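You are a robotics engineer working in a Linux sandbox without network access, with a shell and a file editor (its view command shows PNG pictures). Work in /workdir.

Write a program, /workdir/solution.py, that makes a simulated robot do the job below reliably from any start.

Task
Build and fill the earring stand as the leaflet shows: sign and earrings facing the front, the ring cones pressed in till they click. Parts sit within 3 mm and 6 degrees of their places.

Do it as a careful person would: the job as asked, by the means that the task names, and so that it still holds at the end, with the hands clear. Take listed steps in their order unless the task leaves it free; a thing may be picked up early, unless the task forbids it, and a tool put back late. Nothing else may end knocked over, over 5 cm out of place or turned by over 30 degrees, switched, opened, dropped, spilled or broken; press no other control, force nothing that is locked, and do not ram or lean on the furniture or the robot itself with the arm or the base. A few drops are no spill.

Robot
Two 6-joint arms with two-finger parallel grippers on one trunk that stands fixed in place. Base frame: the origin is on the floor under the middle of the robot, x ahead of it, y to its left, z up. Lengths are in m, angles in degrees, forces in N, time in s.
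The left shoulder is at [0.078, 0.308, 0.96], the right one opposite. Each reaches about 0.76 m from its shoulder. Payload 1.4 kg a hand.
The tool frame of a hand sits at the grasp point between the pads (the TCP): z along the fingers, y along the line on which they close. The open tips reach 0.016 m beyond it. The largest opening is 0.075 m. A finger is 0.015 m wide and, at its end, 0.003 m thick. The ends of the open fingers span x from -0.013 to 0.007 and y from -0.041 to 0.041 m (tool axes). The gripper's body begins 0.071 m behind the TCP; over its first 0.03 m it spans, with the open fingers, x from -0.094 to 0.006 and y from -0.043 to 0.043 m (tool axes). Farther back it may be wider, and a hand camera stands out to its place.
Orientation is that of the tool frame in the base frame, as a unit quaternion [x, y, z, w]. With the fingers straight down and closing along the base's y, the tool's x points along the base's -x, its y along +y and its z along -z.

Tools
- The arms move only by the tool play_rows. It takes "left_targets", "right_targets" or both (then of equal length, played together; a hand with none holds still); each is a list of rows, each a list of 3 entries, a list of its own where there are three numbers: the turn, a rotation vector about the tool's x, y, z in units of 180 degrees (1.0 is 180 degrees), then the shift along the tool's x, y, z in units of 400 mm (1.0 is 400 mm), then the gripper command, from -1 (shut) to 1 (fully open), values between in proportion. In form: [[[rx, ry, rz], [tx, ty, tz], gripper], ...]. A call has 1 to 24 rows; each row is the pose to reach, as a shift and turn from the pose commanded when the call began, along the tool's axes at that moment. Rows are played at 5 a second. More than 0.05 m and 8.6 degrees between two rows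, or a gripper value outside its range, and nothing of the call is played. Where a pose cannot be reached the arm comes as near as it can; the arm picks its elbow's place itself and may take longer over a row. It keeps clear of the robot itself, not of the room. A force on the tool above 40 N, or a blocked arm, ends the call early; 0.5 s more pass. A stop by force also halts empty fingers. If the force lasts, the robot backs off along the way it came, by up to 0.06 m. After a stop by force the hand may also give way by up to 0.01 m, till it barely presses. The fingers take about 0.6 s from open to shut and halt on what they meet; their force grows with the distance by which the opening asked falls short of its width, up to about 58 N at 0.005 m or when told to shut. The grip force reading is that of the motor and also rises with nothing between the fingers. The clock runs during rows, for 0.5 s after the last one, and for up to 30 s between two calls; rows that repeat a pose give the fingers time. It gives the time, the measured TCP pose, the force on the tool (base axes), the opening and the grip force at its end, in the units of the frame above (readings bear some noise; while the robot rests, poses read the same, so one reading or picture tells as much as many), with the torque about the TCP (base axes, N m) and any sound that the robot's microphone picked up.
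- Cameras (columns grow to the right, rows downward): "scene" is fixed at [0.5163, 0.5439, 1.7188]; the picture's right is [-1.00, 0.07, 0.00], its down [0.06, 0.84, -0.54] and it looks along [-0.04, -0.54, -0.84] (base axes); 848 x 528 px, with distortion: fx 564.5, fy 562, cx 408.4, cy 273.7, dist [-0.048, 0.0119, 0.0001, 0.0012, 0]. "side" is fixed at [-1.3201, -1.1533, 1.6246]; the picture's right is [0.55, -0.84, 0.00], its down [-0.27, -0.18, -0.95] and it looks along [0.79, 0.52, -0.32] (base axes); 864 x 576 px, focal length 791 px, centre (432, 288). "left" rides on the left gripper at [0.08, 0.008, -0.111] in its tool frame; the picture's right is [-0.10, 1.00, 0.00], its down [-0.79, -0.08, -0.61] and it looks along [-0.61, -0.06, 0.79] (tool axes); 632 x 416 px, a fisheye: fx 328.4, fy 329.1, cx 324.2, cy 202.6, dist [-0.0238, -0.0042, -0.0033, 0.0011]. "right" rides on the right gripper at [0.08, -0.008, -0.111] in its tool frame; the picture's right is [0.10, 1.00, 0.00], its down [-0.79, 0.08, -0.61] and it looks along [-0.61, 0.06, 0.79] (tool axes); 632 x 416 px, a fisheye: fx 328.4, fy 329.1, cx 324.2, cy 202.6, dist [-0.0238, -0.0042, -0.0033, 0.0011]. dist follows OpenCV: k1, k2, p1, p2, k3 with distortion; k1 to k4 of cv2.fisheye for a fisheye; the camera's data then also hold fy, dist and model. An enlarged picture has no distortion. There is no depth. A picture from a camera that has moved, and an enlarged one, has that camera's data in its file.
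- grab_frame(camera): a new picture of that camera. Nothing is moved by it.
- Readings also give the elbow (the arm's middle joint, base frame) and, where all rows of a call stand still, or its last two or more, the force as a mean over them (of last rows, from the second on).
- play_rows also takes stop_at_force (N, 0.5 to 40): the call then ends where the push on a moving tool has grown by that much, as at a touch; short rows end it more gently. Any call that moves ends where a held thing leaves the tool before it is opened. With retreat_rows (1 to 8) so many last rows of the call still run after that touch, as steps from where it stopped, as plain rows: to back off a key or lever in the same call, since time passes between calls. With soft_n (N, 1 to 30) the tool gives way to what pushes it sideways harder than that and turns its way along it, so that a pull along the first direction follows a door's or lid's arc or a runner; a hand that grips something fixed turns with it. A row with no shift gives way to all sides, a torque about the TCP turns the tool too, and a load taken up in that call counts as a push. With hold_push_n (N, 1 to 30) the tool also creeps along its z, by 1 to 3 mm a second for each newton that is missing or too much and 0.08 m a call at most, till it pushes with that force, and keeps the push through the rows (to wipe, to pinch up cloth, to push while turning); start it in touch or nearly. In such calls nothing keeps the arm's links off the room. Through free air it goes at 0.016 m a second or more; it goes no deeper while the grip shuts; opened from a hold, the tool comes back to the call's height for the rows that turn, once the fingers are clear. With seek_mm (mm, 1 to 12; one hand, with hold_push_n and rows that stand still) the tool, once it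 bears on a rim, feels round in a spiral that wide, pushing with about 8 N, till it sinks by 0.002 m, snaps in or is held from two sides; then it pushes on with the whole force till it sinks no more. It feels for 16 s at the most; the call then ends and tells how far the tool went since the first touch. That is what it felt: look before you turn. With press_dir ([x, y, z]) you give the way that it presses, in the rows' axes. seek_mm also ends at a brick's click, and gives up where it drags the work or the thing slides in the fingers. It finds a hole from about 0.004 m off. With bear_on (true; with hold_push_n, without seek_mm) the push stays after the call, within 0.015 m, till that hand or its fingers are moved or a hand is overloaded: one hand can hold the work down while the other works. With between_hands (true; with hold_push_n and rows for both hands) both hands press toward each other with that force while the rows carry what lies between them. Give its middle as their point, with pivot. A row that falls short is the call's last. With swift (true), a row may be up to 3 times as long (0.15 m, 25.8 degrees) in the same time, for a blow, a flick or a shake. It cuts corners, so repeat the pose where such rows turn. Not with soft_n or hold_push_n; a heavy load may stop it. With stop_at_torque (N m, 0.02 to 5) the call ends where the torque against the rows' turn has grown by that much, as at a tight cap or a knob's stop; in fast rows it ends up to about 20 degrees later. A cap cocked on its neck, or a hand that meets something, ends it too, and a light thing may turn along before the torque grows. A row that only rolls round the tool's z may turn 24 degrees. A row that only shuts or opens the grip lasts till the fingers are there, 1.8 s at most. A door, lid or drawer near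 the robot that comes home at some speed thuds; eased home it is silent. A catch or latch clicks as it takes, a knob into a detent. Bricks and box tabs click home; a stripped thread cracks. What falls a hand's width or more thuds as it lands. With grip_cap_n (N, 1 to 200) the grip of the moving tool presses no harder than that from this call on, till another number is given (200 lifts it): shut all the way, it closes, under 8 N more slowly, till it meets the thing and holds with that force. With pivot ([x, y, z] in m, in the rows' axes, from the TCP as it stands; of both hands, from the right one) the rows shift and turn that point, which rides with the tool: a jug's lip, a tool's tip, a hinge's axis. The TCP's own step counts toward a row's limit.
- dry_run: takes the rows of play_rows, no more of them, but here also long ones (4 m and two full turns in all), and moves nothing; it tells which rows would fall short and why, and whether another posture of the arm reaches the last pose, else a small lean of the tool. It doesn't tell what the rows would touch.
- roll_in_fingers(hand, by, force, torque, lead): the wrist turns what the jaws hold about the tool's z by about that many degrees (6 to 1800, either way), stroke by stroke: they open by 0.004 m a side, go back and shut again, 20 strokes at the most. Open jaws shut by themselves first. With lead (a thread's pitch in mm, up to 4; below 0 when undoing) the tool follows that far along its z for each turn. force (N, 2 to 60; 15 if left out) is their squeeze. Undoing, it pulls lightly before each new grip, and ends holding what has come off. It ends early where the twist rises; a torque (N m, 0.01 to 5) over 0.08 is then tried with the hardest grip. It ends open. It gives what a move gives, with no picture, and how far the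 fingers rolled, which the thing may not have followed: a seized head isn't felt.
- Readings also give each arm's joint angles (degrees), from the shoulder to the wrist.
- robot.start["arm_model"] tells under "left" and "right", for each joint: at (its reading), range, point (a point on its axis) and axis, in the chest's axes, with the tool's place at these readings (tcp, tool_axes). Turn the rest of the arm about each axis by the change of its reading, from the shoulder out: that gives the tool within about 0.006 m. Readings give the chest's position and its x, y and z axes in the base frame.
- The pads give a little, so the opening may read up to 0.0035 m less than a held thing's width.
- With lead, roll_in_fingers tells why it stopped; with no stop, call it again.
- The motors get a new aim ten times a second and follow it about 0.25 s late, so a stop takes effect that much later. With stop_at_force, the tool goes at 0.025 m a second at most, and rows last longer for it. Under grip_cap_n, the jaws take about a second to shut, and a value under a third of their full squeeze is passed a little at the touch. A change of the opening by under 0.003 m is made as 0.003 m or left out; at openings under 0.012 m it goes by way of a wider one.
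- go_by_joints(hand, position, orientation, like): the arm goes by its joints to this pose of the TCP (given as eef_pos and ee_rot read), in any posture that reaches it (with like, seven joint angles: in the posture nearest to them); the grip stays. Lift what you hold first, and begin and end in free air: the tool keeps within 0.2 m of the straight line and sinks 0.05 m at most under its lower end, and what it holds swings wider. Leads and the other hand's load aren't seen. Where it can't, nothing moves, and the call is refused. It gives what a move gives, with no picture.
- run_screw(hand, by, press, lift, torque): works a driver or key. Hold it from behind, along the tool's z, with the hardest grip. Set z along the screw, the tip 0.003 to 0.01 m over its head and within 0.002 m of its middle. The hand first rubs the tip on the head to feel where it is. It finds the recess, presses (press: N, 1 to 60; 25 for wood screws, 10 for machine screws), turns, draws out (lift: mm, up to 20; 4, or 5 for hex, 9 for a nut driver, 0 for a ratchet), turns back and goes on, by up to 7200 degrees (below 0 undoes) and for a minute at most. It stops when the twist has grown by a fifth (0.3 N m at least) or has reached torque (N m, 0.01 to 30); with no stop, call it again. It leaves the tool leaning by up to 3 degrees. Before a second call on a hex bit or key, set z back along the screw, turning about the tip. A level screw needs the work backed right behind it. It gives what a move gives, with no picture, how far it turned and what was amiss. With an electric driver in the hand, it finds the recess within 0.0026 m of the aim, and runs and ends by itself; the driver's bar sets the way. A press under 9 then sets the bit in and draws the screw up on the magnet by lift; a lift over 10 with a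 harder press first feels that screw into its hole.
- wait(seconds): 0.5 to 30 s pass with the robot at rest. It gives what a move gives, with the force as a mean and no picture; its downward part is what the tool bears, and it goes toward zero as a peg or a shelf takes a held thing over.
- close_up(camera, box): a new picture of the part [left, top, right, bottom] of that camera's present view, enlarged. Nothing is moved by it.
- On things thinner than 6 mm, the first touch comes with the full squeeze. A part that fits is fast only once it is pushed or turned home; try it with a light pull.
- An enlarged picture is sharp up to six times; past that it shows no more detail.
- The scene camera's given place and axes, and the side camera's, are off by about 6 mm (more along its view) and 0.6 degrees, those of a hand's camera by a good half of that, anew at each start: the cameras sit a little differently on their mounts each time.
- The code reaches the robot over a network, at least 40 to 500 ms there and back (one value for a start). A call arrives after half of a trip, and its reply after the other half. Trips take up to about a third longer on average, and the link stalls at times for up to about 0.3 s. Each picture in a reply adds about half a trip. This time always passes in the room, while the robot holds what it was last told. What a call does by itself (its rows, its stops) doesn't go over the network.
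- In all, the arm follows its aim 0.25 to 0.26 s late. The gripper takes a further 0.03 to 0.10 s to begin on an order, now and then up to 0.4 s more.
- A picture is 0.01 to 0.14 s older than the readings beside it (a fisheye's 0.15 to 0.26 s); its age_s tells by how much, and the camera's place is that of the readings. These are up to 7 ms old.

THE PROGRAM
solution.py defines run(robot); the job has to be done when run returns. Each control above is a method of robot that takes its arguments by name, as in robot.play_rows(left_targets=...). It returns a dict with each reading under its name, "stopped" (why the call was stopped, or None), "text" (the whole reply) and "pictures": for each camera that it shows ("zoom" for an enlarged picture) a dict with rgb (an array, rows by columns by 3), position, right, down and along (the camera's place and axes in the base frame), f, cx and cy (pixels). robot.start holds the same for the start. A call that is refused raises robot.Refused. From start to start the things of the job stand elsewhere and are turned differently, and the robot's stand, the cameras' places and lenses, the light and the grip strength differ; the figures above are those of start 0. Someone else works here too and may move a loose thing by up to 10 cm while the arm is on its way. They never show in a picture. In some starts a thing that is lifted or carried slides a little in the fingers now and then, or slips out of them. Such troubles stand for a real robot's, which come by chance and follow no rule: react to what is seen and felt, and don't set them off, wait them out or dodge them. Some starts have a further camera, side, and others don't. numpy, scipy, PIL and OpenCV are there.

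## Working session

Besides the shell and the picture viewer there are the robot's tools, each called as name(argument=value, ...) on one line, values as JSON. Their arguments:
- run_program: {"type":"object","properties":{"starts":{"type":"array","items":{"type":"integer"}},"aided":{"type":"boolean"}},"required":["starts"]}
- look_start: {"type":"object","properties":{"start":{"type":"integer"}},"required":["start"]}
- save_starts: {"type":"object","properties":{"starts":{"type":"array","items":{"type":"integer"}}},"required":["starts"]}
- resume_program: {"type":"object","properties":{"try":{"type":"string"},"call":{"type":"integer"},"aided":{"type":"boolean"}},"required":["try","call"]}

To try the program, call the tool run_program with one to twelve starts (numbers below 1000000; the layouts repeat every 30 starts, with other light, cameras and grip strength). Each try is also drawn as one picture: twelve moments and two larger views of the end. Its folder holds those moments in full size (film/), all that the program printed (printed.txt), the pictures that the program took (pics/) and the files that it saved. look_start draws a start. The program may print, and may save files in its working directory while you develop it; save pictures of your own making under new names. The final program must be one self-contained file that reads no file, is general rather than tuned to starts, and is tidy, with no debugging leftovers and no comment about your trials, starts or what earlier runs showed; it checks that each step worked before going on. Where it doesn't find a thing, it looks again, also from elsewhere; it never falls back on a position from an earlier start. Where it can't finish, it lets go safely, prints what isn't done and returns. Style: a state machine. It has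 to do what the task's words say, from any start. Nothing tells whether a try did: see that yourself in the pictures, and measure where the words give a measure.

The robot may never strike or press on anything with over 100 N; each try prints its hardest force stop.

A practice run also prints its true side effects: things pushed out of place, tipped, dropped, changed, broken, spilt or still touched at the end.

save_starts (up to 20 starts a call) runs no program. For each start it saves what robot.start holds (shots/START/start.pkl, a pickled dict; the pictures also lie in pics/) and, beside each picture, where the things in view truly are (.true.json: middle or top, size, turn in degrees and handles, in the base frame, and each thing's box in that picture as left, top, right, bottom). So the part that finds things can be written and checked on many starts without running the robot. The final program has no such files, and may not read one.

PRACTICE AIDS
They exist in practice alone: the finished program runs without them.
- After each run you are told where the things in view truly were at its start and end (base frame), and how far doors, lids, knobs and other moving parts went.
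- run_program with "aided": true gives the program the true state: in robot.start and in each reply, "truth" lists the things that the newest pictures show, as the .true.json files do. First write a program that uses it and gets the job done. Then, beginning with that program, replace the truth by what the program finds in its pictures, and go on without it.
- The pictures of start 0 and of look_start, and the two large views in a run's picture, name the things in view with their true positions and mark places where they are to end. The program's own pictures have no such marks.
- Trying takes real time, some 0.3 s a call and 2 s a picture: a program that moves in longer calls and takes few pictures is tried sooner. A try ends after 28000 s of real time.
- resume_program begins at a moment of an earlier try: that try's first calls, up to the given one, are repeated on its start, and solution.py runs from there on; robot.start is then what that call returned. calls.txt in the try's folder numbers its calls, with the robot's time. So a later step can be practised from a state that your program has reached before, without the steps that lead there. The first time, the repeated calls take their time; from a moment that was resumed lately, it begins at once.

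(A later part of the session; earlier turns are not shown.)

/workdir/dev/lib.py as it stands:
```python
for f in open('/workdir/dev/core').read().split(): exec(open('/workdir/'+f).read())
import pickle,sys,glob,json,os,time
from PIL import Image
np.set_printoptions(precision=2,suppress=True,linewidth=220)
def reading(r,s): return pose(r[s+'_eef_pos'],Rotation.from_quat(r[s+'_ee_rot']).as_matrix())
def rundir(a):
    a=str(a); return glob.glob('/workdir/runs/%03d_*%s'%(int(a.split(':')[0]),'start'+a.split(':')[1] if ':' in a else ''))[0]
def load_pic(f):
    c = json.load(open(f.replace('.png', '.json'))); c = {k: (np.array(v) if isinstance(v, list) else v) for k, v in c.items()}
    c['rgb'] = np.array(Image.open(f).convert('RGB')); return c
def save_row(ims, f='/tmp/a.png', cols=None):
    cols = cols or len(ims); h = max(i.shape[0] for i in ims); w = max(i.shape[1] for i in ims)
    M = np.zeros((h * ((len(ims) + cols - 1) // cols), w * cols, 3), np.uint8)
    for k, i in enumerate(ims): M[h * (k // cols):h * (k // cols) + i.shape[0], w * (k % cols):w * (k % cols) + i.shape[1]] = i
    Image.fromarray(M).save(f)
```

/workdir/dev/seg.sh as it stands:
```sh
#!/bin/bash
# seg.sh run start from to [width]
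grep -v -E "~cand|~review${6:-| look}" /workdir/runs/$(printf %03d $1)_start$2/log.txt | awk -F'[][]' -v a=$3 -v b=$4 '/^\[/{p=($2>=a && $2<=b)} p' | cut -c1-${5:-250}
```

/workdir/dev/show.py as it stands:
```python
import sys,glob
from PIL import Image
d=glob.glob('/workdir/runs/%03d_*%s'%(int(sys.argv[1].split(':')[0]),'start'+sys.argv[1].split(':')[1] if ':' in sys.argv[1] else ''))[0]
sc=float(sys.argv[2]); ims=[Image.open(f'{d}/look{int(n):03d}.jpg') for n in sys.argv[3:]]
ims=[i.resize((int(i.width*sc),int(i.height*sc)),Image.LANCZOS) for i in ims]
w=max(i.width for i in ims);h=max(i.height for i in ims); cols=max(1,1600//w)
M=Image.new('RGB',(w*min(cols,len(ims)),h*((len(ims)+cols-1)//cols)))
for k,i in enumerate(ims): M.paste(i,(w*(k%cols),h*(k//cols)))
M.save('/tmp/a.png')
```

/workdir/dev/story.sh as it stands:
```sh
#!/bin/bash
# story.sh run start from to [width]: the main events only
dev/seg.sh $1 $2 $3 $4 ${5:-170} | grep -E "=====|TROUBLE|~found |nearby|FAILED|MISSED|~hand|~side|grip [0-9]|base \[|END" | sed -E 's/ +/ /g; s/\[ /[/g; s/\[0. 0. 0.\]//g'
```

run_program(starts=[210,211,212,213,214,215,216,217,218,219,220,221], aided=true)

```text
start 210: the program ran to its end; ended at 1575 s after 883 calls; force stops 0; side effects: none; picture: runs/034_start210/film.png
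truly, at the start (base frame, m): stepped cheek middle [0.538, 0.14, 0.843], turned -90.0 degrees; stepped cheek middle [0.538, 0.195, 0.843], turned -90.0 degrees; slotted card rail middle [0.37, 0.215, 0.763], turned -90.0 degrees; slotted card rail middle [0.375, -0.05, 0.763], turned -90.0 degrees; slotted card rail middle [0.385, -0.315, 0.763], turned -90.0 degrees; earring sign middle [0.525, 0.305, 0.777], turned 0.0 degrees; red earring card middle [0.472, -0.389, 0.783], turned -90.0 degrees; blue earring card middle [0.472, -0.317, 0.783], turned -90.0 degrees; green earring card middle [0.472, -0.245, 0.783], turned -90.0 degrees; green earring card middle [0.527, -0.245, 0.783], turned -90.0 degrees; red earring card middle [0.527, -0.389, 0.783], turned -90.0 degrees; blue earring card middle [0.527, -0.317, 0.783], turned -90.0 degrees; blue earring card middle [0.582, -0.317, 0.783], turned -90.0 degrees; green earring card middle [0.582, -0.245, 0.783], turned -90.0 degrees; red earring card middle [0.582, -0.389, 0.783], turned -90.0 degrees; ring cone middle [0.505, 0.25, 0.787], turned -90.0 degrees
truly, at the end (base frame, m): stepped cheek middle [0.455, -0.114, 0.847], turned -89.0 degrees; stepped cheek middle [0.453, 0.082, 0.847], turned -89.0 degrees; slotted card rail middle [0.439, -0.016, 0.822], turned -89.0 degrees; slotted card rail middle [0.477, -0.015, 0.85], turned -89.0 degrees; slotted card rail middle [0.401, -0.017, 0.794], turned -89.0 degrees; earring sign middle [0.51, -0.015, 0.928], turned -89.0 degrees; red earring card middle [0.474, -0.078, 0.878], turned -89.0 degrees; blue earring card middle [0.473, 0.046, 0.878], turned -89.0 degrees; green earring card middle [0.474, -0.016, 0.878], turned -89.0 degrees; green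 earring card middle [0.435, 0.045, 0.85], turned -89.0 degrees; red earring card middle [0.435, -0.017, 0.85], turned -89.0 degrees; blue earring card middle [0.436, -0.079, 0.85], turned -89.0 degrees; blue earring card middle [0.398, -0.018, 0.822], turned -89.0 degrees; green earring card middle [0.398, -0.08, 0.822], turned -89.0 degrees; red earring card middle [0.397, 0.044, 0.822], turned -89.0 degrees; ring cone middle [0.362, -0.102, 0.792], turned -89.0 degrees
fetch: the rail lies otherwise than it did
fetch: the rail lies otherwise than it did
fit_in: the cheek has slid in the fingers
The earring stand is built and filled.

start 211: the program ran to its end; ended at 1578 s after 898 calls; force stops 0; side effects: none; picture: runs/034_start211/film.png
truly, at the start (base frame, m): stepped cheek middle [0.538, 0.19, 0.843], turned -90.0 degrees; stepped cheek middle [0.538, 0.245, 0.843], turned -90.0 degrees; slotted card rail middle [0.328, 0.007, 0.763], turned -90.0 degrees; slotted card rail middle [0.375, 0.0, 0.763], turned -90.0 degrees; slotted card rail middle [0.385, -0.265, 0.763], turned -90.0 degrees; earring sign middle [0.525, 0.355, 0.777], turned 0.0 degrees; red earring card middle [0.472, -0.339, 0.783], turned -90.0 degrees; blue earring card middle [0.472, -0.267, 0.783], turned -90.0 degrees; green earring card middle [0.472, -0.195, 0.783], turned -90.0 degrees; green earring card middle [0.527, -0.195, 0.783], turned -90.0 degrees; red earring card middle [0.527, -0.339, 0.783], turned -90.0 degrees; blue earring card middle [0.527, -0.267, 0.783], turned -90.0 degrees; blue earring card middle [0.582, -0.267, 0.783], turned -90.0 degrees; green earring card middle [0.582, -0.195, 0.783], turned -90.0 degrees; red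 earring card middle [0.582, -0.339, 0.783], turned -90.0 degrees; ring cone middle [0.505, 0.3, 0.787], turned -90.0 degrees
truly, at the end (base frame, m): stepped cheek middle [0.445, -0.078, 0.847], turned -90.0 degrees; stepped cheek middle [0.446, 0.118, 0.847], turned -90.0 degrees; slotted card rail middle [0.431, 0.02, 0.822], turned -90.0 degrees; slotted card rail middle [0.469, 0.02, 0.85], turned -90.0 degrees; slotted card rail middle [0.393, 0.02, 0.794], turned -90.0 degrees; earring sign middle [0.501, 0.02, 0.928], turned -90.0 degrees; red earring card middle [0.464, -0.043, 0.878], turned -90.0 degrees; blue earring card middle [0.465, 0.082, 0.878], turned -90.0 degrees; green earring card middle [0.465, 0.019, 0.878], turned -90.0 degrees; green earring card middle [0.427, 0.082, 0.85], turned -90.0 degrees; red earring card middle [0.427, 0.02, 0.85], turned -90.0 degrees; blue earring card middle [0.427, -0.042, 0.85], turned -90.0 degrees; blue earring card middle [0.389, 0.02, 0.822], turned -90.0 degrees; green earring card middle [0.389, -0.042, 0.822], turned -90.0 degrees; red earring card middle [0.389, 0.082, 0.822], turned -90.0 degrees; ring cone middle [0.352, -0.065, 0.792], turned -90.0 degrees
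The earring stand is built and filled.

start 212: the program ran to its end; ended at 419 s after 192 calls; force stops 0; side effects: none; picture: runs/034_start212/film.png
truly, at the start (base frame, m): stepped cheek middle [0.538, 0.29, 0.843], turned -90.0 degrees; stepped cheek middle [0.538, 0.345, 0.843], turned -90.0 degrees; slotted card rail middle [0.37, 0.365, 0.763], turned -90.0 degrees; slotted card rail middle [0.348, 0.118, 0.763], turned 105.0 degrees; slotted card rail middle [0.381, -0.235, 0.763], turned -102.0 degrees; earring sign middle [0.525, 0.455, 0.777], turned 0.0 degrees; red earring card middle [0.472, -0.239, 0.783], turned -90.0 degrees; blue earring card middle [0.472, -0.167, 0.783], turned -90.0 degrees; green earring card middle [0.472, -0.095, 0.783], turned -90.0 degrees; green earring card middle [0.527, -0.095, 0.783], turned -90.0 degrees; red earring card middle [0.527, -0.239, 0.783], turned -90.0 degrees; blue earring card middle [0.527, -0.167, 0.783], turned -90.0 degrees; blue earring card middle [0.582, -0.167, 0.783], turned -90.0 degrees; green earring card middle [0.582, -0.095, 0.783], turned -90.0 degrees; red earring card middle [0.582, -0.239, 0.783], turned -90.0 degrees; ring cone middle [0.505, 0.4, 0.787], turned -90.0 degrees
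truly, at the end (base frame, m): stepped cheek middle [0.473, 0.48, 0.822], turned -90.0 degrees; stepped cheek middle [0.538, 0.345, 0.843], turned -90.0 degrees; slotted card rail middle [0.37, 0.365, 0.763], turned -90.0 degrees; slotted card rail middle [0.335, 0.376, 0.763], turned -90.0 degrees; slotted card rail middle [0.381, -0.235, 0.763], turned -102.0 degrees; earring sign middle [0.525, 0.455, 0.777], turned 0.0 degrees; red earring card middle [0.472, -0.239, 0.783], turned -90.0 degrees; blue earring card middle [0.472, -0.167, 0.783], turned -90.0 degrees; green earring card middle [0.472, -0.095, 0.783], turned -90.0 degrees; green earring card middle [0.527, -0.095, 0.783], turned -90.0 degrees; red earring card middle [0.527, -0.239, 0.783], turned -90.0 degrees; blue earring card middle [0.527, -0.167, 0.783], turned -90.0 degrees; blue earring card middle [0.582, -0.167, 0.783], turned -90.0 degrees; green earring card middle [0.582, -0.095, 0.783], turned -90.0 degrees; red earring card middle [0.582, -0.239, 0.783], turned -90.0 degrees; ring cone middle [0.505, 0.4, 0.787], turned -90.0 degrees
fetch: the cheek has slid in the fingers
fit_in: the cheek has slid in the fingers
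hand_over: the cheek sits badly in the hand
hand_over: the cheek sits badly in the hand
hand_over: the cheek sits badly in the hand
hand_over: the cheek sits badly in the hand
Not done: right cheek, left cheek, top rail, middle rail, bottom rail, sign, red card of the top row, green card of the top row, blue card of the top row, blue card of the middle row, red card of the middle row, green card of the middle row, green card of the bottom row, blue card of the bottom row, red card of the bottom row, right ring cone, left ring cone.

start 213: the program ran to its end; ended at 1702 s after 974 calls; force stops 0; side effects: none; picture: runs/034_start213/film.png
truly, at the start (base frame, m): stepped cheek middle [0.538, 0.24, 0.843], turned -90.0 degrees; stepped cheek middle [0.538, 0.295, 0.843], turned -90.0 degrees; slotted card rail middle [0.37, 0.315, 0.763], turned -90.0 degrees; slotted card rail middle [0.375, 0.05, 0.763], turned -90.0 degrees; slotted card rail middle [0.407, -0.276, 0.763], turned 107.0 degrees; earring sign middle [0.525, 0.405, 0.777], turned 0.0 degrees; red earring card middle [0.472, -0.289, 0.783], turned -90.0 degrees; blue earring card middle [0.472, -0.217, 0.783], turned -90.0 degrees; green earring card middle [0.472, -0.145, 0.783], turned -90.0 degrees; green earring card middle [0.527, -0.145, 0.783], turned -90.0 degrees; red earring card middle [0.527, -0.289, 0.783], turned -90.0 degrees; blue earring card middle [0.527, -0.217, 0.783], turned -90.0 degrees; blue earring card middle [0.582, -0.217, 0.783], turned -90.0 degrees; green earring card middle [0.582, -0.145, 0.783], turned -90.0 degrees; red earring card middle [0.582, -0.289, 0.783], turned -90.0 degrees; ring cone middle [0.505, 0.35, 0.787], turned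 -90.0 degrees
truly, at the end (base frame, m): stepped cheek middle [0.445, -0.061, 0.847], turned -89.0 degrees; stepped cheek middle [0.443, 0.135, 0.847], turned -89.0 degrees; slotted card rail middle [0.429, 0.036, 0.822], turned -89.0 degrees; slotted card rail middle [0.467, 0.038, 0.85], turned -90.0 degrees; slotted card rail middle [0.391, 0.036, 0.794], turned 91.0 degrees; earring sign middle [0.5, 0.038, 0.928], turned -89.0 degrees; red earring card middle [0.464, -0.025, 0.878], turned -90.0 degrees; blue earring card middle [0.463, 0.1, 0.878], turned -90.0 degrees; green earring card middle [0.463, 0.038, 0.878], turned -90.0 degrees; green earring card middle [0.425, 0.098, 0.85], turned -89.0 degrees; red earring card middle [0.426, 0.036, 0.85], turned -89.0 degrees; blue earring card middle [0.426, -0.026, 0.85], turned -89.0 degrees; blue earring card middle [0.388, 0.035, 0.822], turned -89.0 degrees; green earring card middle [0.388, -0.027, 0.822], turned -89.0 degrees; red earring card middle [0.387, 0.097, 0.822], turned -89.0 degrees; ring cone middle [0.352, -0.049, 0.792], turned -89.0 degrees
fit_in: the left hand does not get to its place
The earring stand is built and filled.

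start 214: the program ran to its end; ended at 1468 s after 811 calls; force stops 0; side effects: none; picture: runs/034_start214/film.png
truly, at the start (base frame, m): stepped cheek middle [0.438, 0.14, 0.843], turned -90.0 degrees; stepped cheek middle [0.438, 0.195, 0.843], turned -90.0 degrees; slotted card rail middle [0.225, 0.243, 0.763], turned 74.0 degrees; slotted card rail middle [0.275, -0.05, 0.763], turned -90.0 degrees; slotted card rail middle [0.279, -0.337, 0.763], turned 85.0 degrees; earring sign middle [0.425, 0.305, 0.777], turned 0.0 degrees; red earring card middle [0.372, -0.389, 0.783], turned -90.0 degrees; blue earring card middle [0.372, -0.317, 0.783], turned -90.0 degrees; green earring card middle [0.372, -0.245, 0.783], turned -90.0 degrees; green earring card middle [0.427, -0.245, 0.783], turned -90.0 degrees; red earring card middle [0.427, -0.389, 0.783], turned -90.0 degrees; blue earring card middle [0.427, -0.317, 0.783], turned -90.0 degrees; blue earring card middle [0.482, -0.317, 0.783], turned -90.0 degrees; green earring card middle [0.482, -0.245, 0.783], turned -90.0 degrees; red earring card middle [0.482, -0.389, 0.783], turned -90.0 degrees; ring cone middle [0.405, 0.25, 0.787], turned -90.0 degrees
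truly, at the end (base frame, m): stepped cheek middle [0.448, -0.147, 0.847], turned -90.0 degrees; stepped cheek middle [0.449, 0.049, 0.847], turned -90.0 degrees; slotted card rail middle [0.434, -0.05, 0.822], turned 90.0 degrees; slotted card rail middle [0.472, -0.05, 0.85], turned -90.0 degrees; slotted card rail middle [0.396, -0.05, 0.794], turned -90.0 degrees; earring sign middle [0.504, -0.049, 0.928], turned -90.0 degrees; red earring card middle [0.468, -0.112, 0.878], turned -90.0 degrees; blue earring card middle [0.468, 0.013, 0.878], turned -90.0 degrees; green earring card middle [0.468, -0.05, 0.878], turned -90.0 degrees; green earring card middle [0.431, 0.012, 0.85], turned -90.0 degrees; red earring card middle [0.43, -0.05, 0.85], turned -90.0 degrees; blue earring card middle [0.43, -0.112, 0.85], turned -90.0 degrees; blue earring card middle [0.392, -0.05, 0.822], turned -90.0 degrees; green earring card middle [0.392, -0.112, 0.822], turned -90.0 degrees; red earring card middle [0.393, 0.012, 0.822], turned -90.0 degrees; ring cone middle [0.355, -0.134, 0.792], turned -90.0 degrees
fetch: the rail lies otherwise than it did
plan: no grip serves for the bottom rail
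The earring stand is built and filled.

start 215: the program ran to its end; ended at 1570 s after 925 calls; force stops 0; side effects: none; picture: runs/034_start215/film.png
truly, at the start (base frame, m): stepped cheek middle [0.538, 0.09, 0.843], turned -90.0 degrees; stepped cheek middle [0.538, 0.145, 0.843], turned -90.0 degrees; slotted card rail middle [0.37, 0.165, 0.763], turned -90.0 degrees; slotted card rail middle [0.375, -0.1, 0.763], turned -90.0 degrees; slotted card rail middle [0.385, -0.365, 0.763], turned -90.0 degrees; earring sign middle [0.525, 0.255, 0.777], turned 0.0 degrees; red earring card middle [0.472, -0.439, 0.783], turned -90.0 degrees; blue earring card middle [0.472, -0.367, 0.783], turned -90.0 degrees; green earring card middle [0.472, -0.295, 0.783], turned -90.0 degrees; green earring card middle [0.527, -0.295, 0.783], turned -90.0 degrees; red earring card middle [0.527, -0.439, 0.783], turned -90.0 degrees; blue earring card middle [0.527, -0.367, 0.783], turned -90.0 degrees; blue earring card middle [0.582, -0.367, 0.783], turned -90.0 degrees; green earring card middle [0.582, -0.295, 0.783], turned -90.0 degrees; red earring card middle [0.582, -0.439, 0.783], turned -90.0 degrees; ring cone middle [0.505, 0.2, 0.787], turned -90.0 degrees
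truly, at the end (base frame, m): stepped cheek middle [0.443, -0.164, 0.847], turned -89.0 degrees; stepped cheek middle [0.44, 0.032, 0.847], turned -89.0 degrees; slotted card rail middle [0.389, -0.067, 0.794], turned -89.0 degrees; slotted card rail middle [0.465, -0.066, 0.85], turned -89.0 degrees; slotted card rail middle [0.427, -0.066, 0.822], turned -89.0 degrees; earring sign middle [0.498, -0.065, 0.928], turned -89.0 degrees; red earring card middle [0.462, -0.128, 0.878], turned -89.0 degrees; blue earring card middle [0.46, -0.004, 0.878], turned -89.0 degrees; green earring card middle [0.461, -0.066, 0.878], turned -89.0 degrees; green earring card middle [0.423, -0.005, 0.85], turned -89.0 degrees; red earring card middle [0.424, -0.067, 0.85], turned -89.0 degrees; blue earring card middle [0.425, -0.129, 0.85], turned -89.0 degrees; blue earring card middle [0.386, -0.068, 0.822], turned -89.0 degrees; green earring card middle [0.387, -0.129, 0.822], turned -89.0 degrees; red earring card middle [0.385, -0.006, 0.822], turned -89.0 degrees; ring cone middle [0.35, -0.152, 0.792], turned -88.0 degrees
The earring stand is built and filled.

start 216: the program ran to its end; ended at 1658 s after 999 calls; force stops 0; side effects: none; picture: runs/034_start216/film.png
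truly, at the start (base frame, m): stepped cheek middle [0.538, 0.29, 0.843], turned -90.0 degrees; stepped cheek middle [0.538, 0.345, 0.843], turned -90.0 degrees; slotted card rail middle [0.328, 0.362, 0.763], turned 84.0 degrees; slotted card rail middle [0.375, 0.1, 0.763], turned -90.0 degrees; slotted card rail middle [0.398, -0.217, 0.763], turned 69.0 degrees; earring sign middle [0.525, 0.455, 0.777], turned 0.0 degrees; red earring card middle [0.472, -0.239, 0.783], turned -90.0 degrees; blue earring card middle [0.472, -0.167, 0.783], turned -90.0 degrees; green earring card middle [0.472, -0.095, 0.783], turned -90.0 degrees; green earring card middle [0.527, -0.095, 0.783], turned -90.0 degrees; red earring card middle [0.527, -0.239, 0.783], turned -90.0 degrees; blue earring card middle [0.527, -0.167, 0.783], turned -90.0 degrees; blue earring card middle [0.582, -0.167, 0.783], turned -90.0 degrees; green earring card middle [0.582, -0.095, 0.783], turned -90.0 degrees; red earring card middle [0.582, -0.239, 0.783], turned -90.0 degrees; ring cone middle [0.505, 0.4, 0.787], turned -90.0 degrees
truly, at the end (base frame, m): stepped cheek middle [0.44, -0.01, 0.847], turned -90.0 degrees; stepped cheek middle [0.44, 0.186, 0.847], turned -90.0 degrees; slotted card rail middle [0.388, 0.087, 0.794], turned -90.0 degrees; slotted card rail middle [0.463, 0.088, 0.85], turned -90.0 degrees; slotted card rail middle [0.425, 0.088, 0.822], turned 90.0 degrees; earring sign middle [0.496, 0.088, 0.928], turned -90.0 degrees; red earring card middle [0.46, 0.026, 0.878], turned -90.0 degrees; blue earring card middle [0.46, 0.151, 0.878], turned -90.0 degrees; green earring card middle [0.46, 0.089, 0.878], turned -90.0 degrees; green earring card middle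 [0.422, 0.151, 0.85], turned -90.0 degrees; red earring card middle [0.422, 0.088, 0.85], turned -90.0 degrees; blue earring card middle [0.422, 0.026, 0.85], turned -90.0 degrees; blue earring card middle [0.384, 0.087, 0.822], turned -90.0 degrees; green earring card middle [0.384, 0.025, 0.822], turned -90.0 degrees; red earring card middle [0.384, 0.15, 0.822], turned -90.0 degrees; ring cone middle [0.347, 0.003, 0.792], turned -90.0 degrees
park: the left arm fell short: stopped in row 8 (left hand): the held thing left the tool; the commanded pose is now the measured one
fetch: the rail lies otherwise than it did
fit_in: the card has slid in the fingers
The earring stand is built and filled.

start 217: the program ran to its end; ended at 1977 s after 908 calls; force stops 0; side effects: none; picture: runs/034_start217/film.png
truly, at the start (base frame, m): stepped cheek middle [0.538, 0.09, 0.843], turned -90.0 degrees; stepped cheek middle [0.538, 0.145, 0.843], turned -90.0 degrees; slotted card rail middle [0.542, 0.294, 0.763], turned 1.0 degrees; slotted card rail middle [0.375, -0.1, 0.763], turned -90.0 degrees; slotted card rail middle [0.414, -0.424, 0.763], turned 78.0 degrees; earring sign middle [0.525, 0.255, 0.777], turned 0.0 degrees; red earring card middle [0.472, -0.439, 0.783], turned -90.0 degrees; blue earring card middle [0.472, -0.367, 0.783], turned -90.0 degrees; green earring card middle [0.472, -0.295, 0.783], turned -90.0 degrees; green earring card middle [0.527, -0.295, 0.783], turned -90.0 degrees; red earring card middle [0.527, -0.439, 0.783], turned -90.0 degrees; blue earring card middle [0.527, -0.367, 0.783], turned -90.0 degrees; blue earring card middle [0.582, -0.367, 0.783], turned -90.0 degrees; green earring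 card middle [0.582, -0.295, 0.783], turned -90.0 degrees; red earring card middle [0.582, -0.439, 0.783], turned -90.0 degrees; ring cone middle [0.505, 0.2, 0.787], turned -90.0 degrees
truly, at the end (base frame, m): stepped cheek middle [0.444, -0.167, 0.847], turned -90.0 degrees; stepped cheek middle [0.444, 0.029, 0.847], turned -90.0 degrees; slotted card rail middle [0.392, -0.069, 0.794], turned -90.0 degrees; slotted card rail middle [0.467, -0.069, 0.85], turned -90.0 degrees; slotted card rail middle [0.43, -0.069, 0.822], turned -90.0 degrees; earring sign middle [0.5, -0.069, 0.928], turned -90.0 degrees; red earring card middle [0.463, -0.131, 0.878], turned -90.0 degrees; blue earring card middle [0.464, -0.007, 0.878], turned -90.0 degrees; green earring card middle [0.463, -0.069, 0.878], turned -90.0 degrees; green earring card middle [0.426, -0.008, 0.85], turned -90.0 degrees; red earring card middle [0.426, -0.07, 0.85], turned -90.0 degrees; blue earring card middle [0.426, -0.132, 0.85], turned -90.0 degrees; blue earring card middle [0.388, -0.07, 0.822], turned -90.0 degrees; green earring card middle [0.388, -0.132, 0.822], turned -90.0 degrees; red earring card middle [0.388, -0.008, 0.822], turned -90.0 degrees; ring cone middle [0.351, -0.154, 0.792], turned -90.0 degrees
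fit_in: the right arm fell short: stopped in row 10 (right hand): the held thing left the tool; the commanded pose is now the measured one
The earring stand is built and filled.

start 218: the program ran to its end; ended at 427 s after 148 calls; force stops 0; side effects: none; picture: runs/034_start218/film.png
truly, at the start (base frame, m): stepped cheek middle [0.538, 0.19, 0.843], turned -90.0 degrees; stepped cheek middle [0.538, 0.245, 0.843], turned -90.0 degrees; slotted card rail middle [0.37, 0.265, 0.763], turned -90.0 degrees; slotted card rail middle [0.375, 0.0, 0.763], turned -90.0 degrees; slotted card rail middle [0.397, -0.282, 0.763], turned -79.0 degrees; earring sign middle [0.525, 0.355, 0.777], turned 0.0 degrees; red earring card middle [0.472, -0.339, 0.783], turned -90.0 degrees; blue earring card middle [0.472, -0.267, 0.783], turned -90.0 degrees; green earring card middle [0.472, -0.195, 0.783], turned -90.0 degrees; green earring card middle [0.527, -0.195, 0.783], turned -90.0 degrees; red earring card middle [0.527, -0.339, 0.783], turned -90.0 degrees; blue earring card middle [0.527, -0.267, 0.783], turned -90.0 degrees; blue earring card middle [0.582, -0.267, 0.783], turned -90.0 degrees; green earring card middle [0.582, -0.195, 0.783], turned -90.0 degrees; red earring card middle [0.582, -0.339, 0.783], turned -90.0 degrees; ring cone middle [0.505, 0.3, 0.787], turned -90.0 degrees
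truly, at the end (base frame, m): stepped cheek middle [0.538, 0.19, 0.843], turned -90.0 degrees; stepped cheek middle [0.538, 0.245, 0.843], turned -90.0 degrees; slotted card rail middle [0.429, 0.425, 0.751], turned 0.0 degrees; slotted card rail middle [0.419, -0.048, 0.763], turned -91.0 degrees; slotted card rail middle [0.397, -0.282, 0.763], turned -79.0 degrees; earring sign middle [0.525, 0.355, 0.777], turned 0.0 degrees; red earring card middle [0.472, -0.339, 0.783], turned -90.0 degrees; blue earring card middle [0.472, -0.267, 0.783], turned -90.0 degrees; green earring card middle [0.472, -0.195, 0.783], turned -90.0 degrees; green earring card middle [0.527, -0.195, 0.783], turned -90.0 degrees; red earring card middle [0.527, -0.339, 0.783], turned -90.0 degrees; blue earring card middle [0.527, -0.267, 0.783], turned -90.0 degrees; blue earring card middle [0.582, -0.267, 0.783], turned -90.0 degrees; green earring card middle [0.582, -0.195, 0.783], turned -90.0 degrees; red earring card middle [0.582, -0.339, 0.783], turned -90.0 degrees; ring cone middle [0.505, 0.3, 0.787], turned -90.0 degrees
fetch: the rail lies otherwise than it did
bring_base: the base cannot be drawn nearer
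bring_base: the base cannot be drawn nearer
bring_base: the base cannot be drawn nearer
bring_base: the base cannot be drawn nearer
bring_base: the base cannot be drawn nearer
Not done: right cheek, left cheek, top rail, middle rail, bottom rail, sign, red card of the top row, green card of the top row, blue card of the top row, blue card of the middle row, red card of the middle row, green card of the middle row, green card of the bottom row, blue card of the bottom row, red card of the bottom row, right ring cone, left ring cone.

start 219: the program ran to its end; ended at 1628 s after 807 calls; force stops 0; side effects: none; picture: runs/034_start219/film.png
truly, at the start (base frame, m): stepped cheek middle [0.438, 0.14, 0.843], turned -90.0 degrees; stepped cheek middle [0.438, 0.195, 0.843], turned -90.0 degrees; slotted card rail middle [0.245, 0.25, 0.763], turned 105.0 degrees; slotted card rail middle [0.275, -0.05, 0.763], turned -90.0 degrees; slotted card rail middle [0.4, -0.482, 0.751], turned 8.0 degrees; earring sign middle [0.425, 0.305, 0.777], turned 0.0 degrees; red earring card middle [0.372, -0.389, 0.783], turned -90.0 degrees; blue earring card middle [0.372, -0.317, 0.783], turned -90.0 degrees; green earring card middle [0.372, -0.245, 0.783], turned -90.0 degrees; green earring card middle [0.427, -0.245, 0.783], turned -90.0 degrees; red earring card middle [0.427, -0.389, 0.783], turned -90.0 degrees; blue earring card middle [0.427, -0.317, 0.783], turned -90.0 degrees; blue earring card middle [0.482, -0.317, 0.783], turned -90.0 degrees; green earring card middle [0.482, -0.245, 0.783], turned -90.0 degrees; red earring card middle [0.482, -0.389, 0.783], turned -90.0 degrees; ring cone middle [0.405, 0.25, 0.787], turned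 -90.0 degrees
truly, at the end (base frame, m): stepped cheek middle [0.449, -0.147, 0.847], turned -90.0 degrees; stepped cheek middle [0.449, 0.049, 0.847], turned -90.0 degrees; slotted card rail middle [0.435, -0.05, 0.822], turned 90.0 degrees; slotted card rail middle [0.472, -0.05, 0.85], turned -90.0 degrees; slotted card rail middle [0.397, -0.05, 0.794], turned 90.0 degrees; earring sign middle [0.505, -0.049, 0.928], turned -90.0 degrees; red earring card middle [0.469, -0.111, 0.878], turned -90.0 degrees; blue earring card middle [0.469, 0.012, 0.878], turned -90.0 degrees; green earring card middle [0.469, -0.049, 0.878], turned -90.0 degrees; green earring card middle [0.431, 0.012, 0.85], turned -90.0 degrees; red earring card middle [0.431, -0.05, 0.85], turned -90.0 degrees; blue earring card middle [0.431, -0.112, 0.85], turned -90.0 degrees; blue earring card middle [0.393, -0.05, 0.822], turned -90.0 degrees; green earring card middle [0.393, -0.112, 0.822], turned -90.0 degrees; red earring card middle [0.393, 0.012, 0.822], turned -90.0 degrees; ring cone middle [0.356, -0.135, 0.792], turned -90.0 degrees
fetch: the right arm fell short: stopped in row 4 (right hand): the held thing left the tool; the commanded pose is now the measured one
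The earring stand is built and filled.

start 220: the program ran to its end; ended at 1494 s after 894 calls; force stops 0; side effects: none; picture: runs/034_start220/film.png
truly, at the start (base frame, m): stepped cheek middle [0.538, 0.29, 0.843], turned -90.0 degrees; stepped cheek middle [0.538, 0.345, 0.843], turned -90.0 degrees; slotted card rail middle [0.294, 0.352, 0.748], turned -90.0 degrees; slotted card rail middle [0.352, 0.066, 0.763], turned -90.0 degrees; slotted card rail middle [0.385, -0.165, 0.763], turned -90.0 degrees; earring sign middle [0.525, 0.455, 0.777], turned 0.0 degrees; red earring card middle [0.472, -0.239, 0.783], turned -90.0 degrees; blue earring card middle [0.472, -0.167, 0.783], turned -90.0 degrees; green earring card middle [0.472, -0.095, 0.783], turned -90.0 degrees; green earring card middle [0.527, -0.095, 0.783], turned -90.0 degrees; red earring card middle [0.527, -0.239, 0.783], turned -90.0 degrees; blue earring card middle [0.527, -0.167, 0.783], turned -90.0 degrees; blue earring card middle [0.582, -0.167, 0.783], turned -90.0 degrees; green earring card middle [0.582, -0.095, 0.783], turned -90.0 degrees; red earring card middle [0.582, -0.239, 0.783], turned -90.0 degrees; ring cone middle [0.505, 0.4, 0.787], turned -90.0 degrees
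truly, at the end (base frame, m): stepped cheek middle [0.442, -0.011, 0.847], turned -91.0 degrees; stepped cheek middle [0.444, 0.185, 0.847], turned -91.0 degrees; slotted card rail middle [0.428, 0.088, 0.822], turned 89.0 degrees; slotted card rail middle [0.466, 0.087, 0.85], turned -91.0 degrees; slotted card rail middle [0.39, 0.087, 0.794], turned -91.0 degrees; earring sign middle [0.499, 0.087, 0.928], turned -91.0 degrees; red earring card middle [0.462, 0.025, 0.878], turned -91.0 degrees; blue earring card middle [0.464, 0.15, 0.878], turned -91.0 degrees; green earring card middle [0.463, 0.088, 0.878], turned -91.0 degrees; green earring card middle [0.426, 0.15, 0.85], turned -91.0 degrees; red earring card middle [0.425, 0.087, 0.85], turned -91.0 degrees; blue earring card middle [0.424, 0.025, 0.85], turned -91.0 degrees; blue earring card middle [0.388, 0.087, 0.822], turned -91.0 degrees; green earring card middle [0.387, 0.025, 0.822], turned -91.0 degrees; red earring card middle [0.388, 0.149, 0.822], turned -91.0 degrees; ring cone middle [0.349, 0.003, 0.792], turned -91.0 degrees
The earring stand is built and filled.

start 221: the program ran to its end; ended at 1628 s after 829 calls; force stops 0; side effects: none; picture: runs/034_start221/film.png
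truly, at the start (base frame, m): stepped cheek middle [0.538, 0.19, 0.843], turned -90.0 degrees; stepped cheek middle [0.538, 0.245, 0.843], turned -90.0 degrees; slotted card rail middle [0.34, 0.315, 0.763], turned -114.0 degrees; slotted card rail middle [0.375, 0.0, 0.763], turned -90.0 degrees; slotted card rail middle [0.385, -0.265, 0.763], turned -90.0 degrees; earring sign middle [0.525, 0.355, 0.777], turned 0.0 degrees; red earring card middle [0.472, -0.339, 0.783], turned -90.0 degrees; blue earring card middle [0.472, -0.267, 0.783], turned -90.0 degrees; green earring card middle [0.472, -0.195, 0.783], turned -90.0 degrees; green earring card middle [0.527, -0.195, 0.783], turned -90.0 degrees; red earring card middle [0.527, -0.339, 0.783], turned -90.0 degrees; blue earring card middle [0.527, -0.267, 0.783], turned -90.0 degrees; blue earring card middle [0.582, -0.267, 0.783], turned -90.0 degrees; green earring card middle [0.582, -0.195, 0.783], turned -90.0 degrees; red earring card middle [0.582, -0.339, 0.783], turned -90.0 degrees; ring cone middle [0.505, 0.3, 0.787], turned -90.0 degrees
truly, at the end (base frame, m): stepped cheek middle [0.444, -0.087, 0.847], turned -89.0 degrees; stepped cheek middle [0.442, 0.109, 0.847], turned -89.0 degrees; slotted card rail middle [0.39, 0.01, 0.794], turned 91.0 degrees; slotted card rail middle [0.466, 0.011, 0.85], turned -89.0 degrees; slotted card rail middle [0.428, 0.01, 0.822], turned -89.0 degrees; earring sign middle [0.498, 0.012, 0.928], turned -89.0 degrees; red earring card middle [0.463, -0.051, 0.878], turned -89.0 degrees; blue earring card middle [0.461, 0.072, 0.878], turned -89.0 degrees; green earring card middle [0.462, 0.011, 0.878], turned -89.0 degrees; green earring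 card middle [0.424, 0.072, 0.85], turned -89.0 degrees; red earring card middle [0.424, 0.01, 0.85], turned -89.0 degrees; blue earring card middle [0.425, -0.052, 0.85], turned -89.0 degrees; blue earring card middle [0.387, 0.009, 0.822], turned -89.0 degrees; green earring card middle [0.388, -0.053, 0.822], turned -89.0 degrees; red earring card middle [0.386, 0.071, 0.822], turned -89.0 degrees; ring cone middle [0.35, -0.075, 0.792], turned -89.0 degrees
The earring stand is built and filled.
```

```bash
cd /workdir; dev/story.sh 34 212 0 200; dev/seg.sh 34 212 60 140 150 NONE | grep -v "review\|berth" | head -70
```

```text
[18] ~found rail 91.26 [347. 118. 762.] [0. -1. 15.] 
[18] ~found rail 89.53 [369. 365. 761.] [0. -1. 0.] 
[18] ~found rail 74.86 [381. -235. 762.] [-2. 0. 168.] 
[18] ===== park rail left [0. 0.34 -0.94] [335.6 374.6 751.8] [0. 0. 21.]
[21] ~nearby 117 rail 88.00 [348. 118. 762.] [3. 0. -165.] 
[29] grip 15.3 [-1.5 1.8 -0.7] [0. 0.6 -0.2]
[46] ===== draw_base base left [0.42 0. -0.91] [419.8 87.8 770.8] [-10. 113.2 8. ]
[50] ~nearby 85 base 84.69 [526. 100. 762.] [-0. 0. 0.] 
[67] grip 23.2 [-0.2 0.4 -0.6] [-0.3 0.1 -0.2]
[82] base [-4.3 -2.8 0. ] [0. 0. -1.3]
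[82] ===== fit_in cheek left [0.67 0. -0.74] [364.5 -12. 770.8] [64. 0. 36.]
[90] grip 5.3 [-1.9 -0.5 -1.6] [0.1 0. -0.1]
[97] ~hand 99.52 [69. -2. 70.] [3. 3. 2.] 0.48/243 ev 22
[97] TROUBLE the cheek has slid in the fingers  
[102] ~hand 106.98 [84. 1. 54.] [2. 33. 2.] 0.47/287 ev 14
[102] TROUBLE the cheek has slid in the fingers  
[102] TROUBLE the cheek sits badly in the hand  
[130] TROUBLE the cheek sits badly in the hand  
[157] TROUBLE the cheek sits badly in the hand  
[184] TROUBLE the cheek sits badly in the hand  
[192] END ['right cheek', 'left cheek', 'top rail', 'middle rail', 'bottom rail', 'sign', 'red card of the top row', 'green card of the top row', 'blue card of the top ro
[62]      look018 l 0.72/766 cam 0.9 0.1 base 0.83/276 moved 0.0 0.0 0.5s
[62]    hover [ 0.9 -0.4 -0.1] [ 0.1 -0.2  0.1]
[65]      look019 l 0.72/770 cam 0.7 0.1 base 0.83/278 moved 0.1 0.0 0.6s
[65]    hover [-0.8  0.4 -0.5] [-0.1  0.2 -0.1]
[67]    grip 23.2 [-0.2  0.4 -0.6] [-0.3  0.1 -0.2]
[82]      look020 l 0.70/593 cam 1.1 0.3 base 0.83/146 moved 3.3 1.1 0.4s
[82]    base [-4.3 -2.8  0. ] [ 0.   0.  -1.3]
[82]    ===== fit_in cheek left [ 0.67  0.   -0.74] [364.5 -12.  770.8] [64.  0. 36.]
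[85]      look021 l 0.71/953 cam 0.3 0.4 cheek 0.71/327 moved 0.4 0.4 0.6s
[88]      look022 l 0.69/951 cam 1.1 0.2 cheek 0.71/329 moved 0.5 0.1 0.6s
[88]    hover [0.5 0.6 1.2] [0.1 0.3 0.1]
[90]    grip 5.3 [-1.9 -0.5 -1.6] [ 0.1  0.  -0.1]
[92]    lifted [ 5.1 -0.2 14.4] [-0.1 -1.7 -0.2]
[97]      look023 l 0.63/764 cam 1.3 0.2 cheek 0.50/223 moved 7.1 3.6 1.6s
[97]       ~hand  99.52 [69. -2. 70.] [3. 3. 2.] 0.48/243 ev 22
[97]    TROUBLE the cheek has slid in the fingers [0. 0. 0.] [0. 0. 0.]
[102]      look024 l 0.63/1132 cam 1.8 0.2 cheek 0.47/290 moved 5.3 3.2 base 0.69/195 moved 0.7 0.1 2.2s
[102]       ~hand  106.98 [84.  1. 54.] [ 2. 33.  2.] 0.47/287 ev 14
[102]    TROUBLE the cheek has slid in the fingers [0. 0. 0.] [0. 0. 0.]
[102]    TROUBLE the cheek sits badly in the hand [0. 0. 0.] [0. 0. 0.]
[108]      look025 r 0.64/710 cam 0.7 0.1  0.1s
[110]      look026 r 0.66/491 cam 1.3 0.1  0.1s
[113]      look027 l 0.66/839 cam 0.7 0.1  0.2s
[115]      look028 l 0.68/635 cam 1.0 0.2  0.1s
[119]      look029 r 0.65/555 cam 1.5 0.6  0.1s
[121]      look030 r 0.67/713 cam 2.5 0.3  0.2s
[123]      look031 r 0.66/518 cam 3.0 0.3  0.1s
[126]      look032 l 0.67/880 cam 2.5 0.4  0.2s
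[128]      look033 l 0.65/790 cam 1.9 0.4  0.1s
[130]      look034 l 0.68/662 cam 2.2 0.5  0.1s
[130]    TROUBLE the cheek sits badly in the hand [0. 0. 0.] [0. 0. 0.]
[135]      look035 r 0.64/700 cam 0.3 0.1  0.1s
[137]      look036 r 0.66/490 cam 0.6 0.2  0.1s
[140]      look037 l 0.67/839 cam 0.4 0.2  0.1s
```

```bash
cd /workdir; dev/story.sh 34 218 0 200; dev/seg.sh 34 218 40 90 150 NONE | grep -v "review\|berth" | head -40
```

```text
[19] ~found rail 122.03 [371. 6. 762.] [-0. -1. -0.] 
[19] ~found rail 98.80 [392. -276. 762.] [0. -0. 11.] 
[19] ~found rail 98.38 [367. 271. 762.] [0. -1. -0.] 
[19] ===== park rail right [0. 0.34 -0.94] [332.4 -268.9 751.9] [0. 0. 21.]
[26] ~nearby -0 rail 56.66 [396. 8. 763.] [-1. 1. -2.] 
[26] TROUBLE the rail lies otherwise than it did  
[26] ===== park rail left [0. -0.34 -0.94] [424.3 430.9 739.9] [0. 0. 21.]
[31] ~nearby 116 rail 115.93 [367. 271. 762.] [0. -0. -0.] 
[36] grip 15.4 [-0.9 0.3 -1.8] [-0.3 -0.2 -0. ]
[53] TROUBLE the base cannot be drawn nearer  
[65] TROUBLE the base cannot be drawn nearer  
[91] TROUBLE the base cannot be drawn nearer  
[118] TROUBLE the base cannot be drawn nearer  
[145] TROUBLE the base cannot be drawn nearer  
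[148] END ['right cheek', 'left cheek', 'top rail', 'middle rail', 'bottom rail', 'sign', 'red card of the top row', 'green card of the top row', 'blue card of the top ro
[41]      look010 l 0.75/701 cam 0.8 0.1 rail 0.79/352 moved 1.2 0.2 0.2s
[44]      look011 l 0.77/468 cam 13.4 1.0 rail 0.85/113 moved 0.3 0.1 0.1s
[46]      look012 l 0.72/391 cam 2.8 0.3 rail 0.66/113 moved 0.1 0.0 0.3s
[46]    hover [-0.9  0.5  0.5] [-0.2  0.   0. ]
[53]      look013 l 0.71/921 cam 1.0 0.2 rail 0.73/485 moved 1.0 0.3 0.6s
[53]    TROUBLE the base cannot be drawn nearer [0. 0. 0.] [0. 0. 0.]
[58]      look014 r 0.68/673 cam 0.3 0.2  0.1s
[60]      look015 r 0.70/523 cam 0.5 0.1  0.1s
[63]      look016 l 0.67/613 cam 0.4 0.2  0.1s
[65]      look017 l 0.67/548 cam 0.6 0.1  0.1s
[65]    TROUBLE the base cannot be drawn nearer [0. 0. 0.] [0. 0. 0.]
[70]      look018 r 0.69/669 cam 0.2 0.1  0.1s
[72]      look019 r 0.70/523 cam 0.3 0.1  0.1s
[75]      look020 l 0.67/617 cam 0.4 0.1  0.2s
[77]      look021 l 0.67/551 cam 0.3 0.1  0.1s
[80]      look022 r 0.68/846 cam 2.1 0.6  0.2s
[82]      look023 r 0.71/771 cam 2.1 0.6  0.2s
[84]      look024 r 0.72/549 cam 2.8 0.4  0.1s
[87]      look025 l 0.67/863 cam 3.9 0.7  0.2s
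[89]      look026 l 0.66/824 cam 2.6 0.5  0.2s
```

View /workdir/runs/034_start212/film.png

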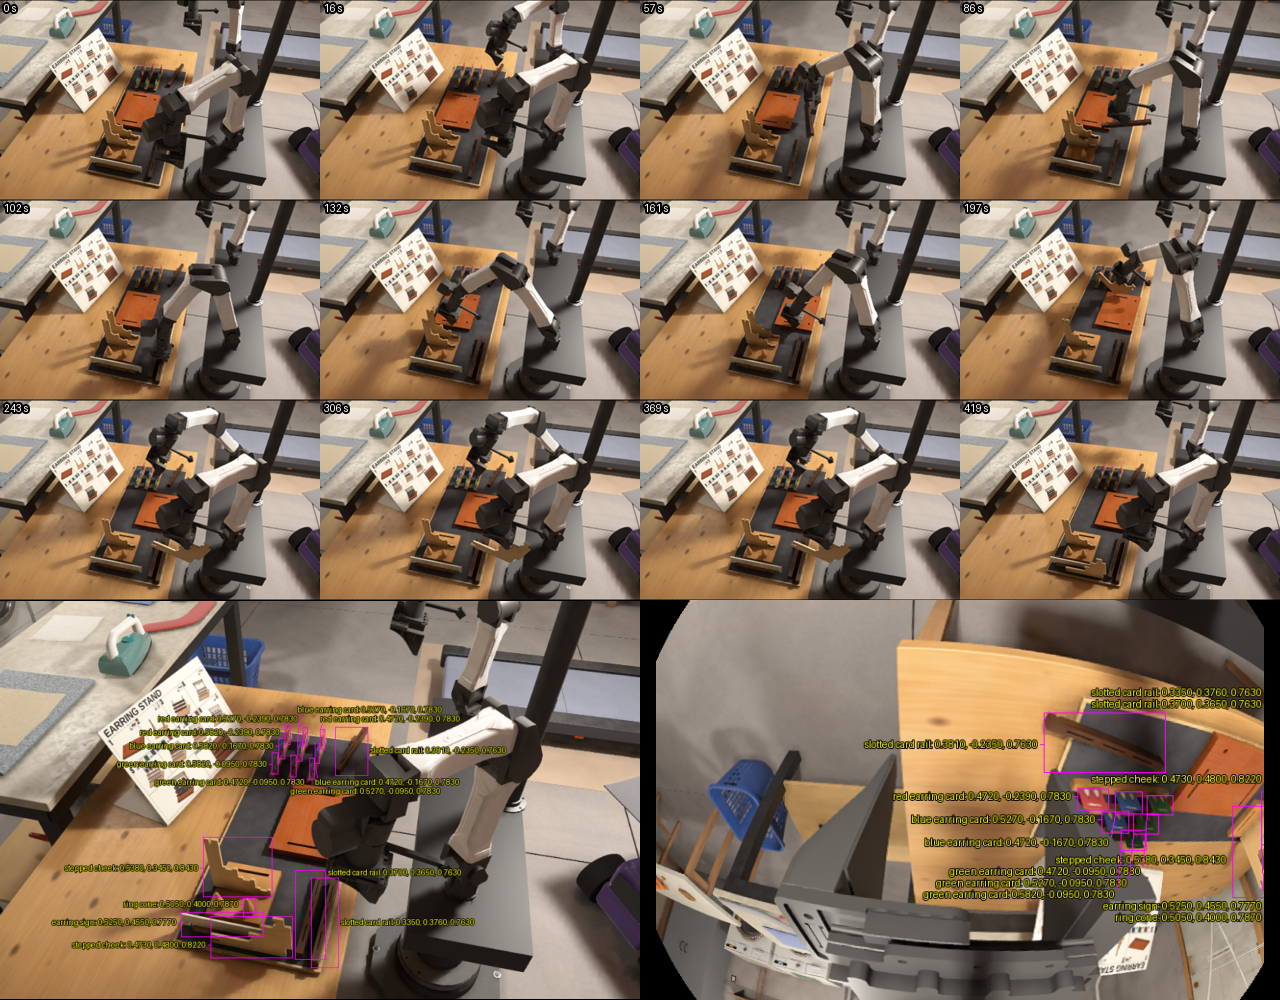

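```bash
cd /workdir; cat dev/inhand.py; python3 dev/inhand.py 34:212 left cheek 88 116; python3 dev/show.py 34:212 0.8 23 24; dev/story.sh 34 210 90 200 | grep -A3 -B3 "cheek has"; grep -l "cheek has slid" runs/0[23]*/log.txt
```

```text
# true centre of the nearest named thing in the read tool frame: RUN:START side name a b
exec(open('/workdir/dev/lib.py').read())
log=pickle.load(open(rundir(sys.argv[1])+'/log.pkl','rb')); s=sys.argv[2]; last=None
for i in range(int(sys.argv[4]),int(sys.argv[5])+1):
    n,k,r=log[i]
    if s+'_eef_pos' in r: last=r
    if 'truth' not in r or last is None: continue
    T=reading(last,s); c=[t for t in r['truth'] if sys.argv[3] in t['name']]
    if not c: continue
    t=min(c,key=lambda t:np.linalg.norm(np.array(t['centre'])-T[:3,3]))
    print(i,n[:4],(apply(inv(T),t['centre'])/MM).round(),'yaw',t['yaw'],'tilt',t['tilt'],'w %.1f'%(last[s+'_grip_width']*1000),'lean %.0f'%(math.acos(-T[2,2])/DEG))
89 play [-31.  -0. -23.] yaw -90.0 tilt 0 w 24.2 lean 43
90 play [-32.   0. -24.] yaw -90.0 tilt 0 w 5.3 lean 43
91 play [-31.   0. -24.] yaw -90.0 tilt 0 w 5.3 lean 43
92 play [-22.  -0. -16.] yaw -90.0 tilt 0 w 5.5 lean 45
93 play [-23.   0. -17.] yaw -90.0 tilt 0 w 5.5 lean 45
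94 grab [-23.   0. -17.] yaw -90.0 tilt 0 w 5.5 lean 45
95 clos [-23.   0. -17.] yaw -90.0 tilt 0 w 5.5 lean 45
96 grab [-23.   0. -17.] yaw -90.0 tilt 0 w 5.5 lean 45
97 clos [-23.   0. -17.] yaw -90.0 tilt 0 w 5.5 lean 45
98 play [-21.   3.   9.] yaw -92.0 tilt 37 w 4.8 lean 40
99 grab [-21.   3.   9.] yaw -92.0 tilt 37 w 4.8 lean 40
100 clos [-21.   3.   9.] yaw -92.0 tilt 37 w 4.8 lean 40
101 grab [-21.   3.   9.] yaw -92.0 tilt 37 w 4.8 lean 40
102 clos [-21.   3.   9.] yaw -92.0 tilt 37 w 4.8 lean 40
103 play [-20.   3.   8.] yaw -92.0 tilt 37 w 4.8 lean 39
104 play [-20.   3.   8.] yaw -92.0 tilt 37 w 4.8 lean 39
105 play [-22.   1.   8.] yaw -90.0 tilt 66 w 4.8 lean 10
106 play [-22.   1.   9.] yaw -90.0 tilt 66 w 4.8 lean 10
107 play [-22.   1.   9.] yaw -90.0 tilt 66 w 4.8 lean 10
108 grab [-22.   1.   9.] yaw -90.0 tilt 66 w 4.8 lean 10
109 play [-22.   1.   9.] yaw -90.0 tilt 66 w 4.8 lean 10
110 grab [-22.   1.   9.] yaw -90.0 tilt 66 w 4.8 lean 10
111 play [-22.   1.   9.] yaw -90.0 tilt 66 w 4.8 lean 10
112 play [-24.   3.   8.] yaw -90.0 tilt 84 w 4.8 lean 9
113 grab [-24.   3.   8.] yaw -90.0 tilt 84 w 4.8 lean 9
114 play [-24.   1.   8.] yaw -90.0 tilt 82 w 4.8 lean 6
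115 grab [-24.   1.   8.] yaw -90.0 tilt 82 w 4.8 lean 6
116 play [-21.   1.   9.] yaw -90.0 tilt 67 w 4.8 lean 10
[162] ===== fit_in cheek left [0.67 0. -0.74] [371.1 86. 770.4] [64. 0. 36.]
[174] grip 5.5 [0.2 0.3 -0.1] [-0.1 -0. -0.1]
[185] ~hand 106.91 [74. -1. 70.] [0. 8. -1.] 0.61/306 ev 58
[185] TROUBLE the cheek has slid in the fingers  
runs/026_start83/log.txt
runs/031_start146/log.txt
runs/034_start210/log.txt
runs/034_start212/log.txt
```

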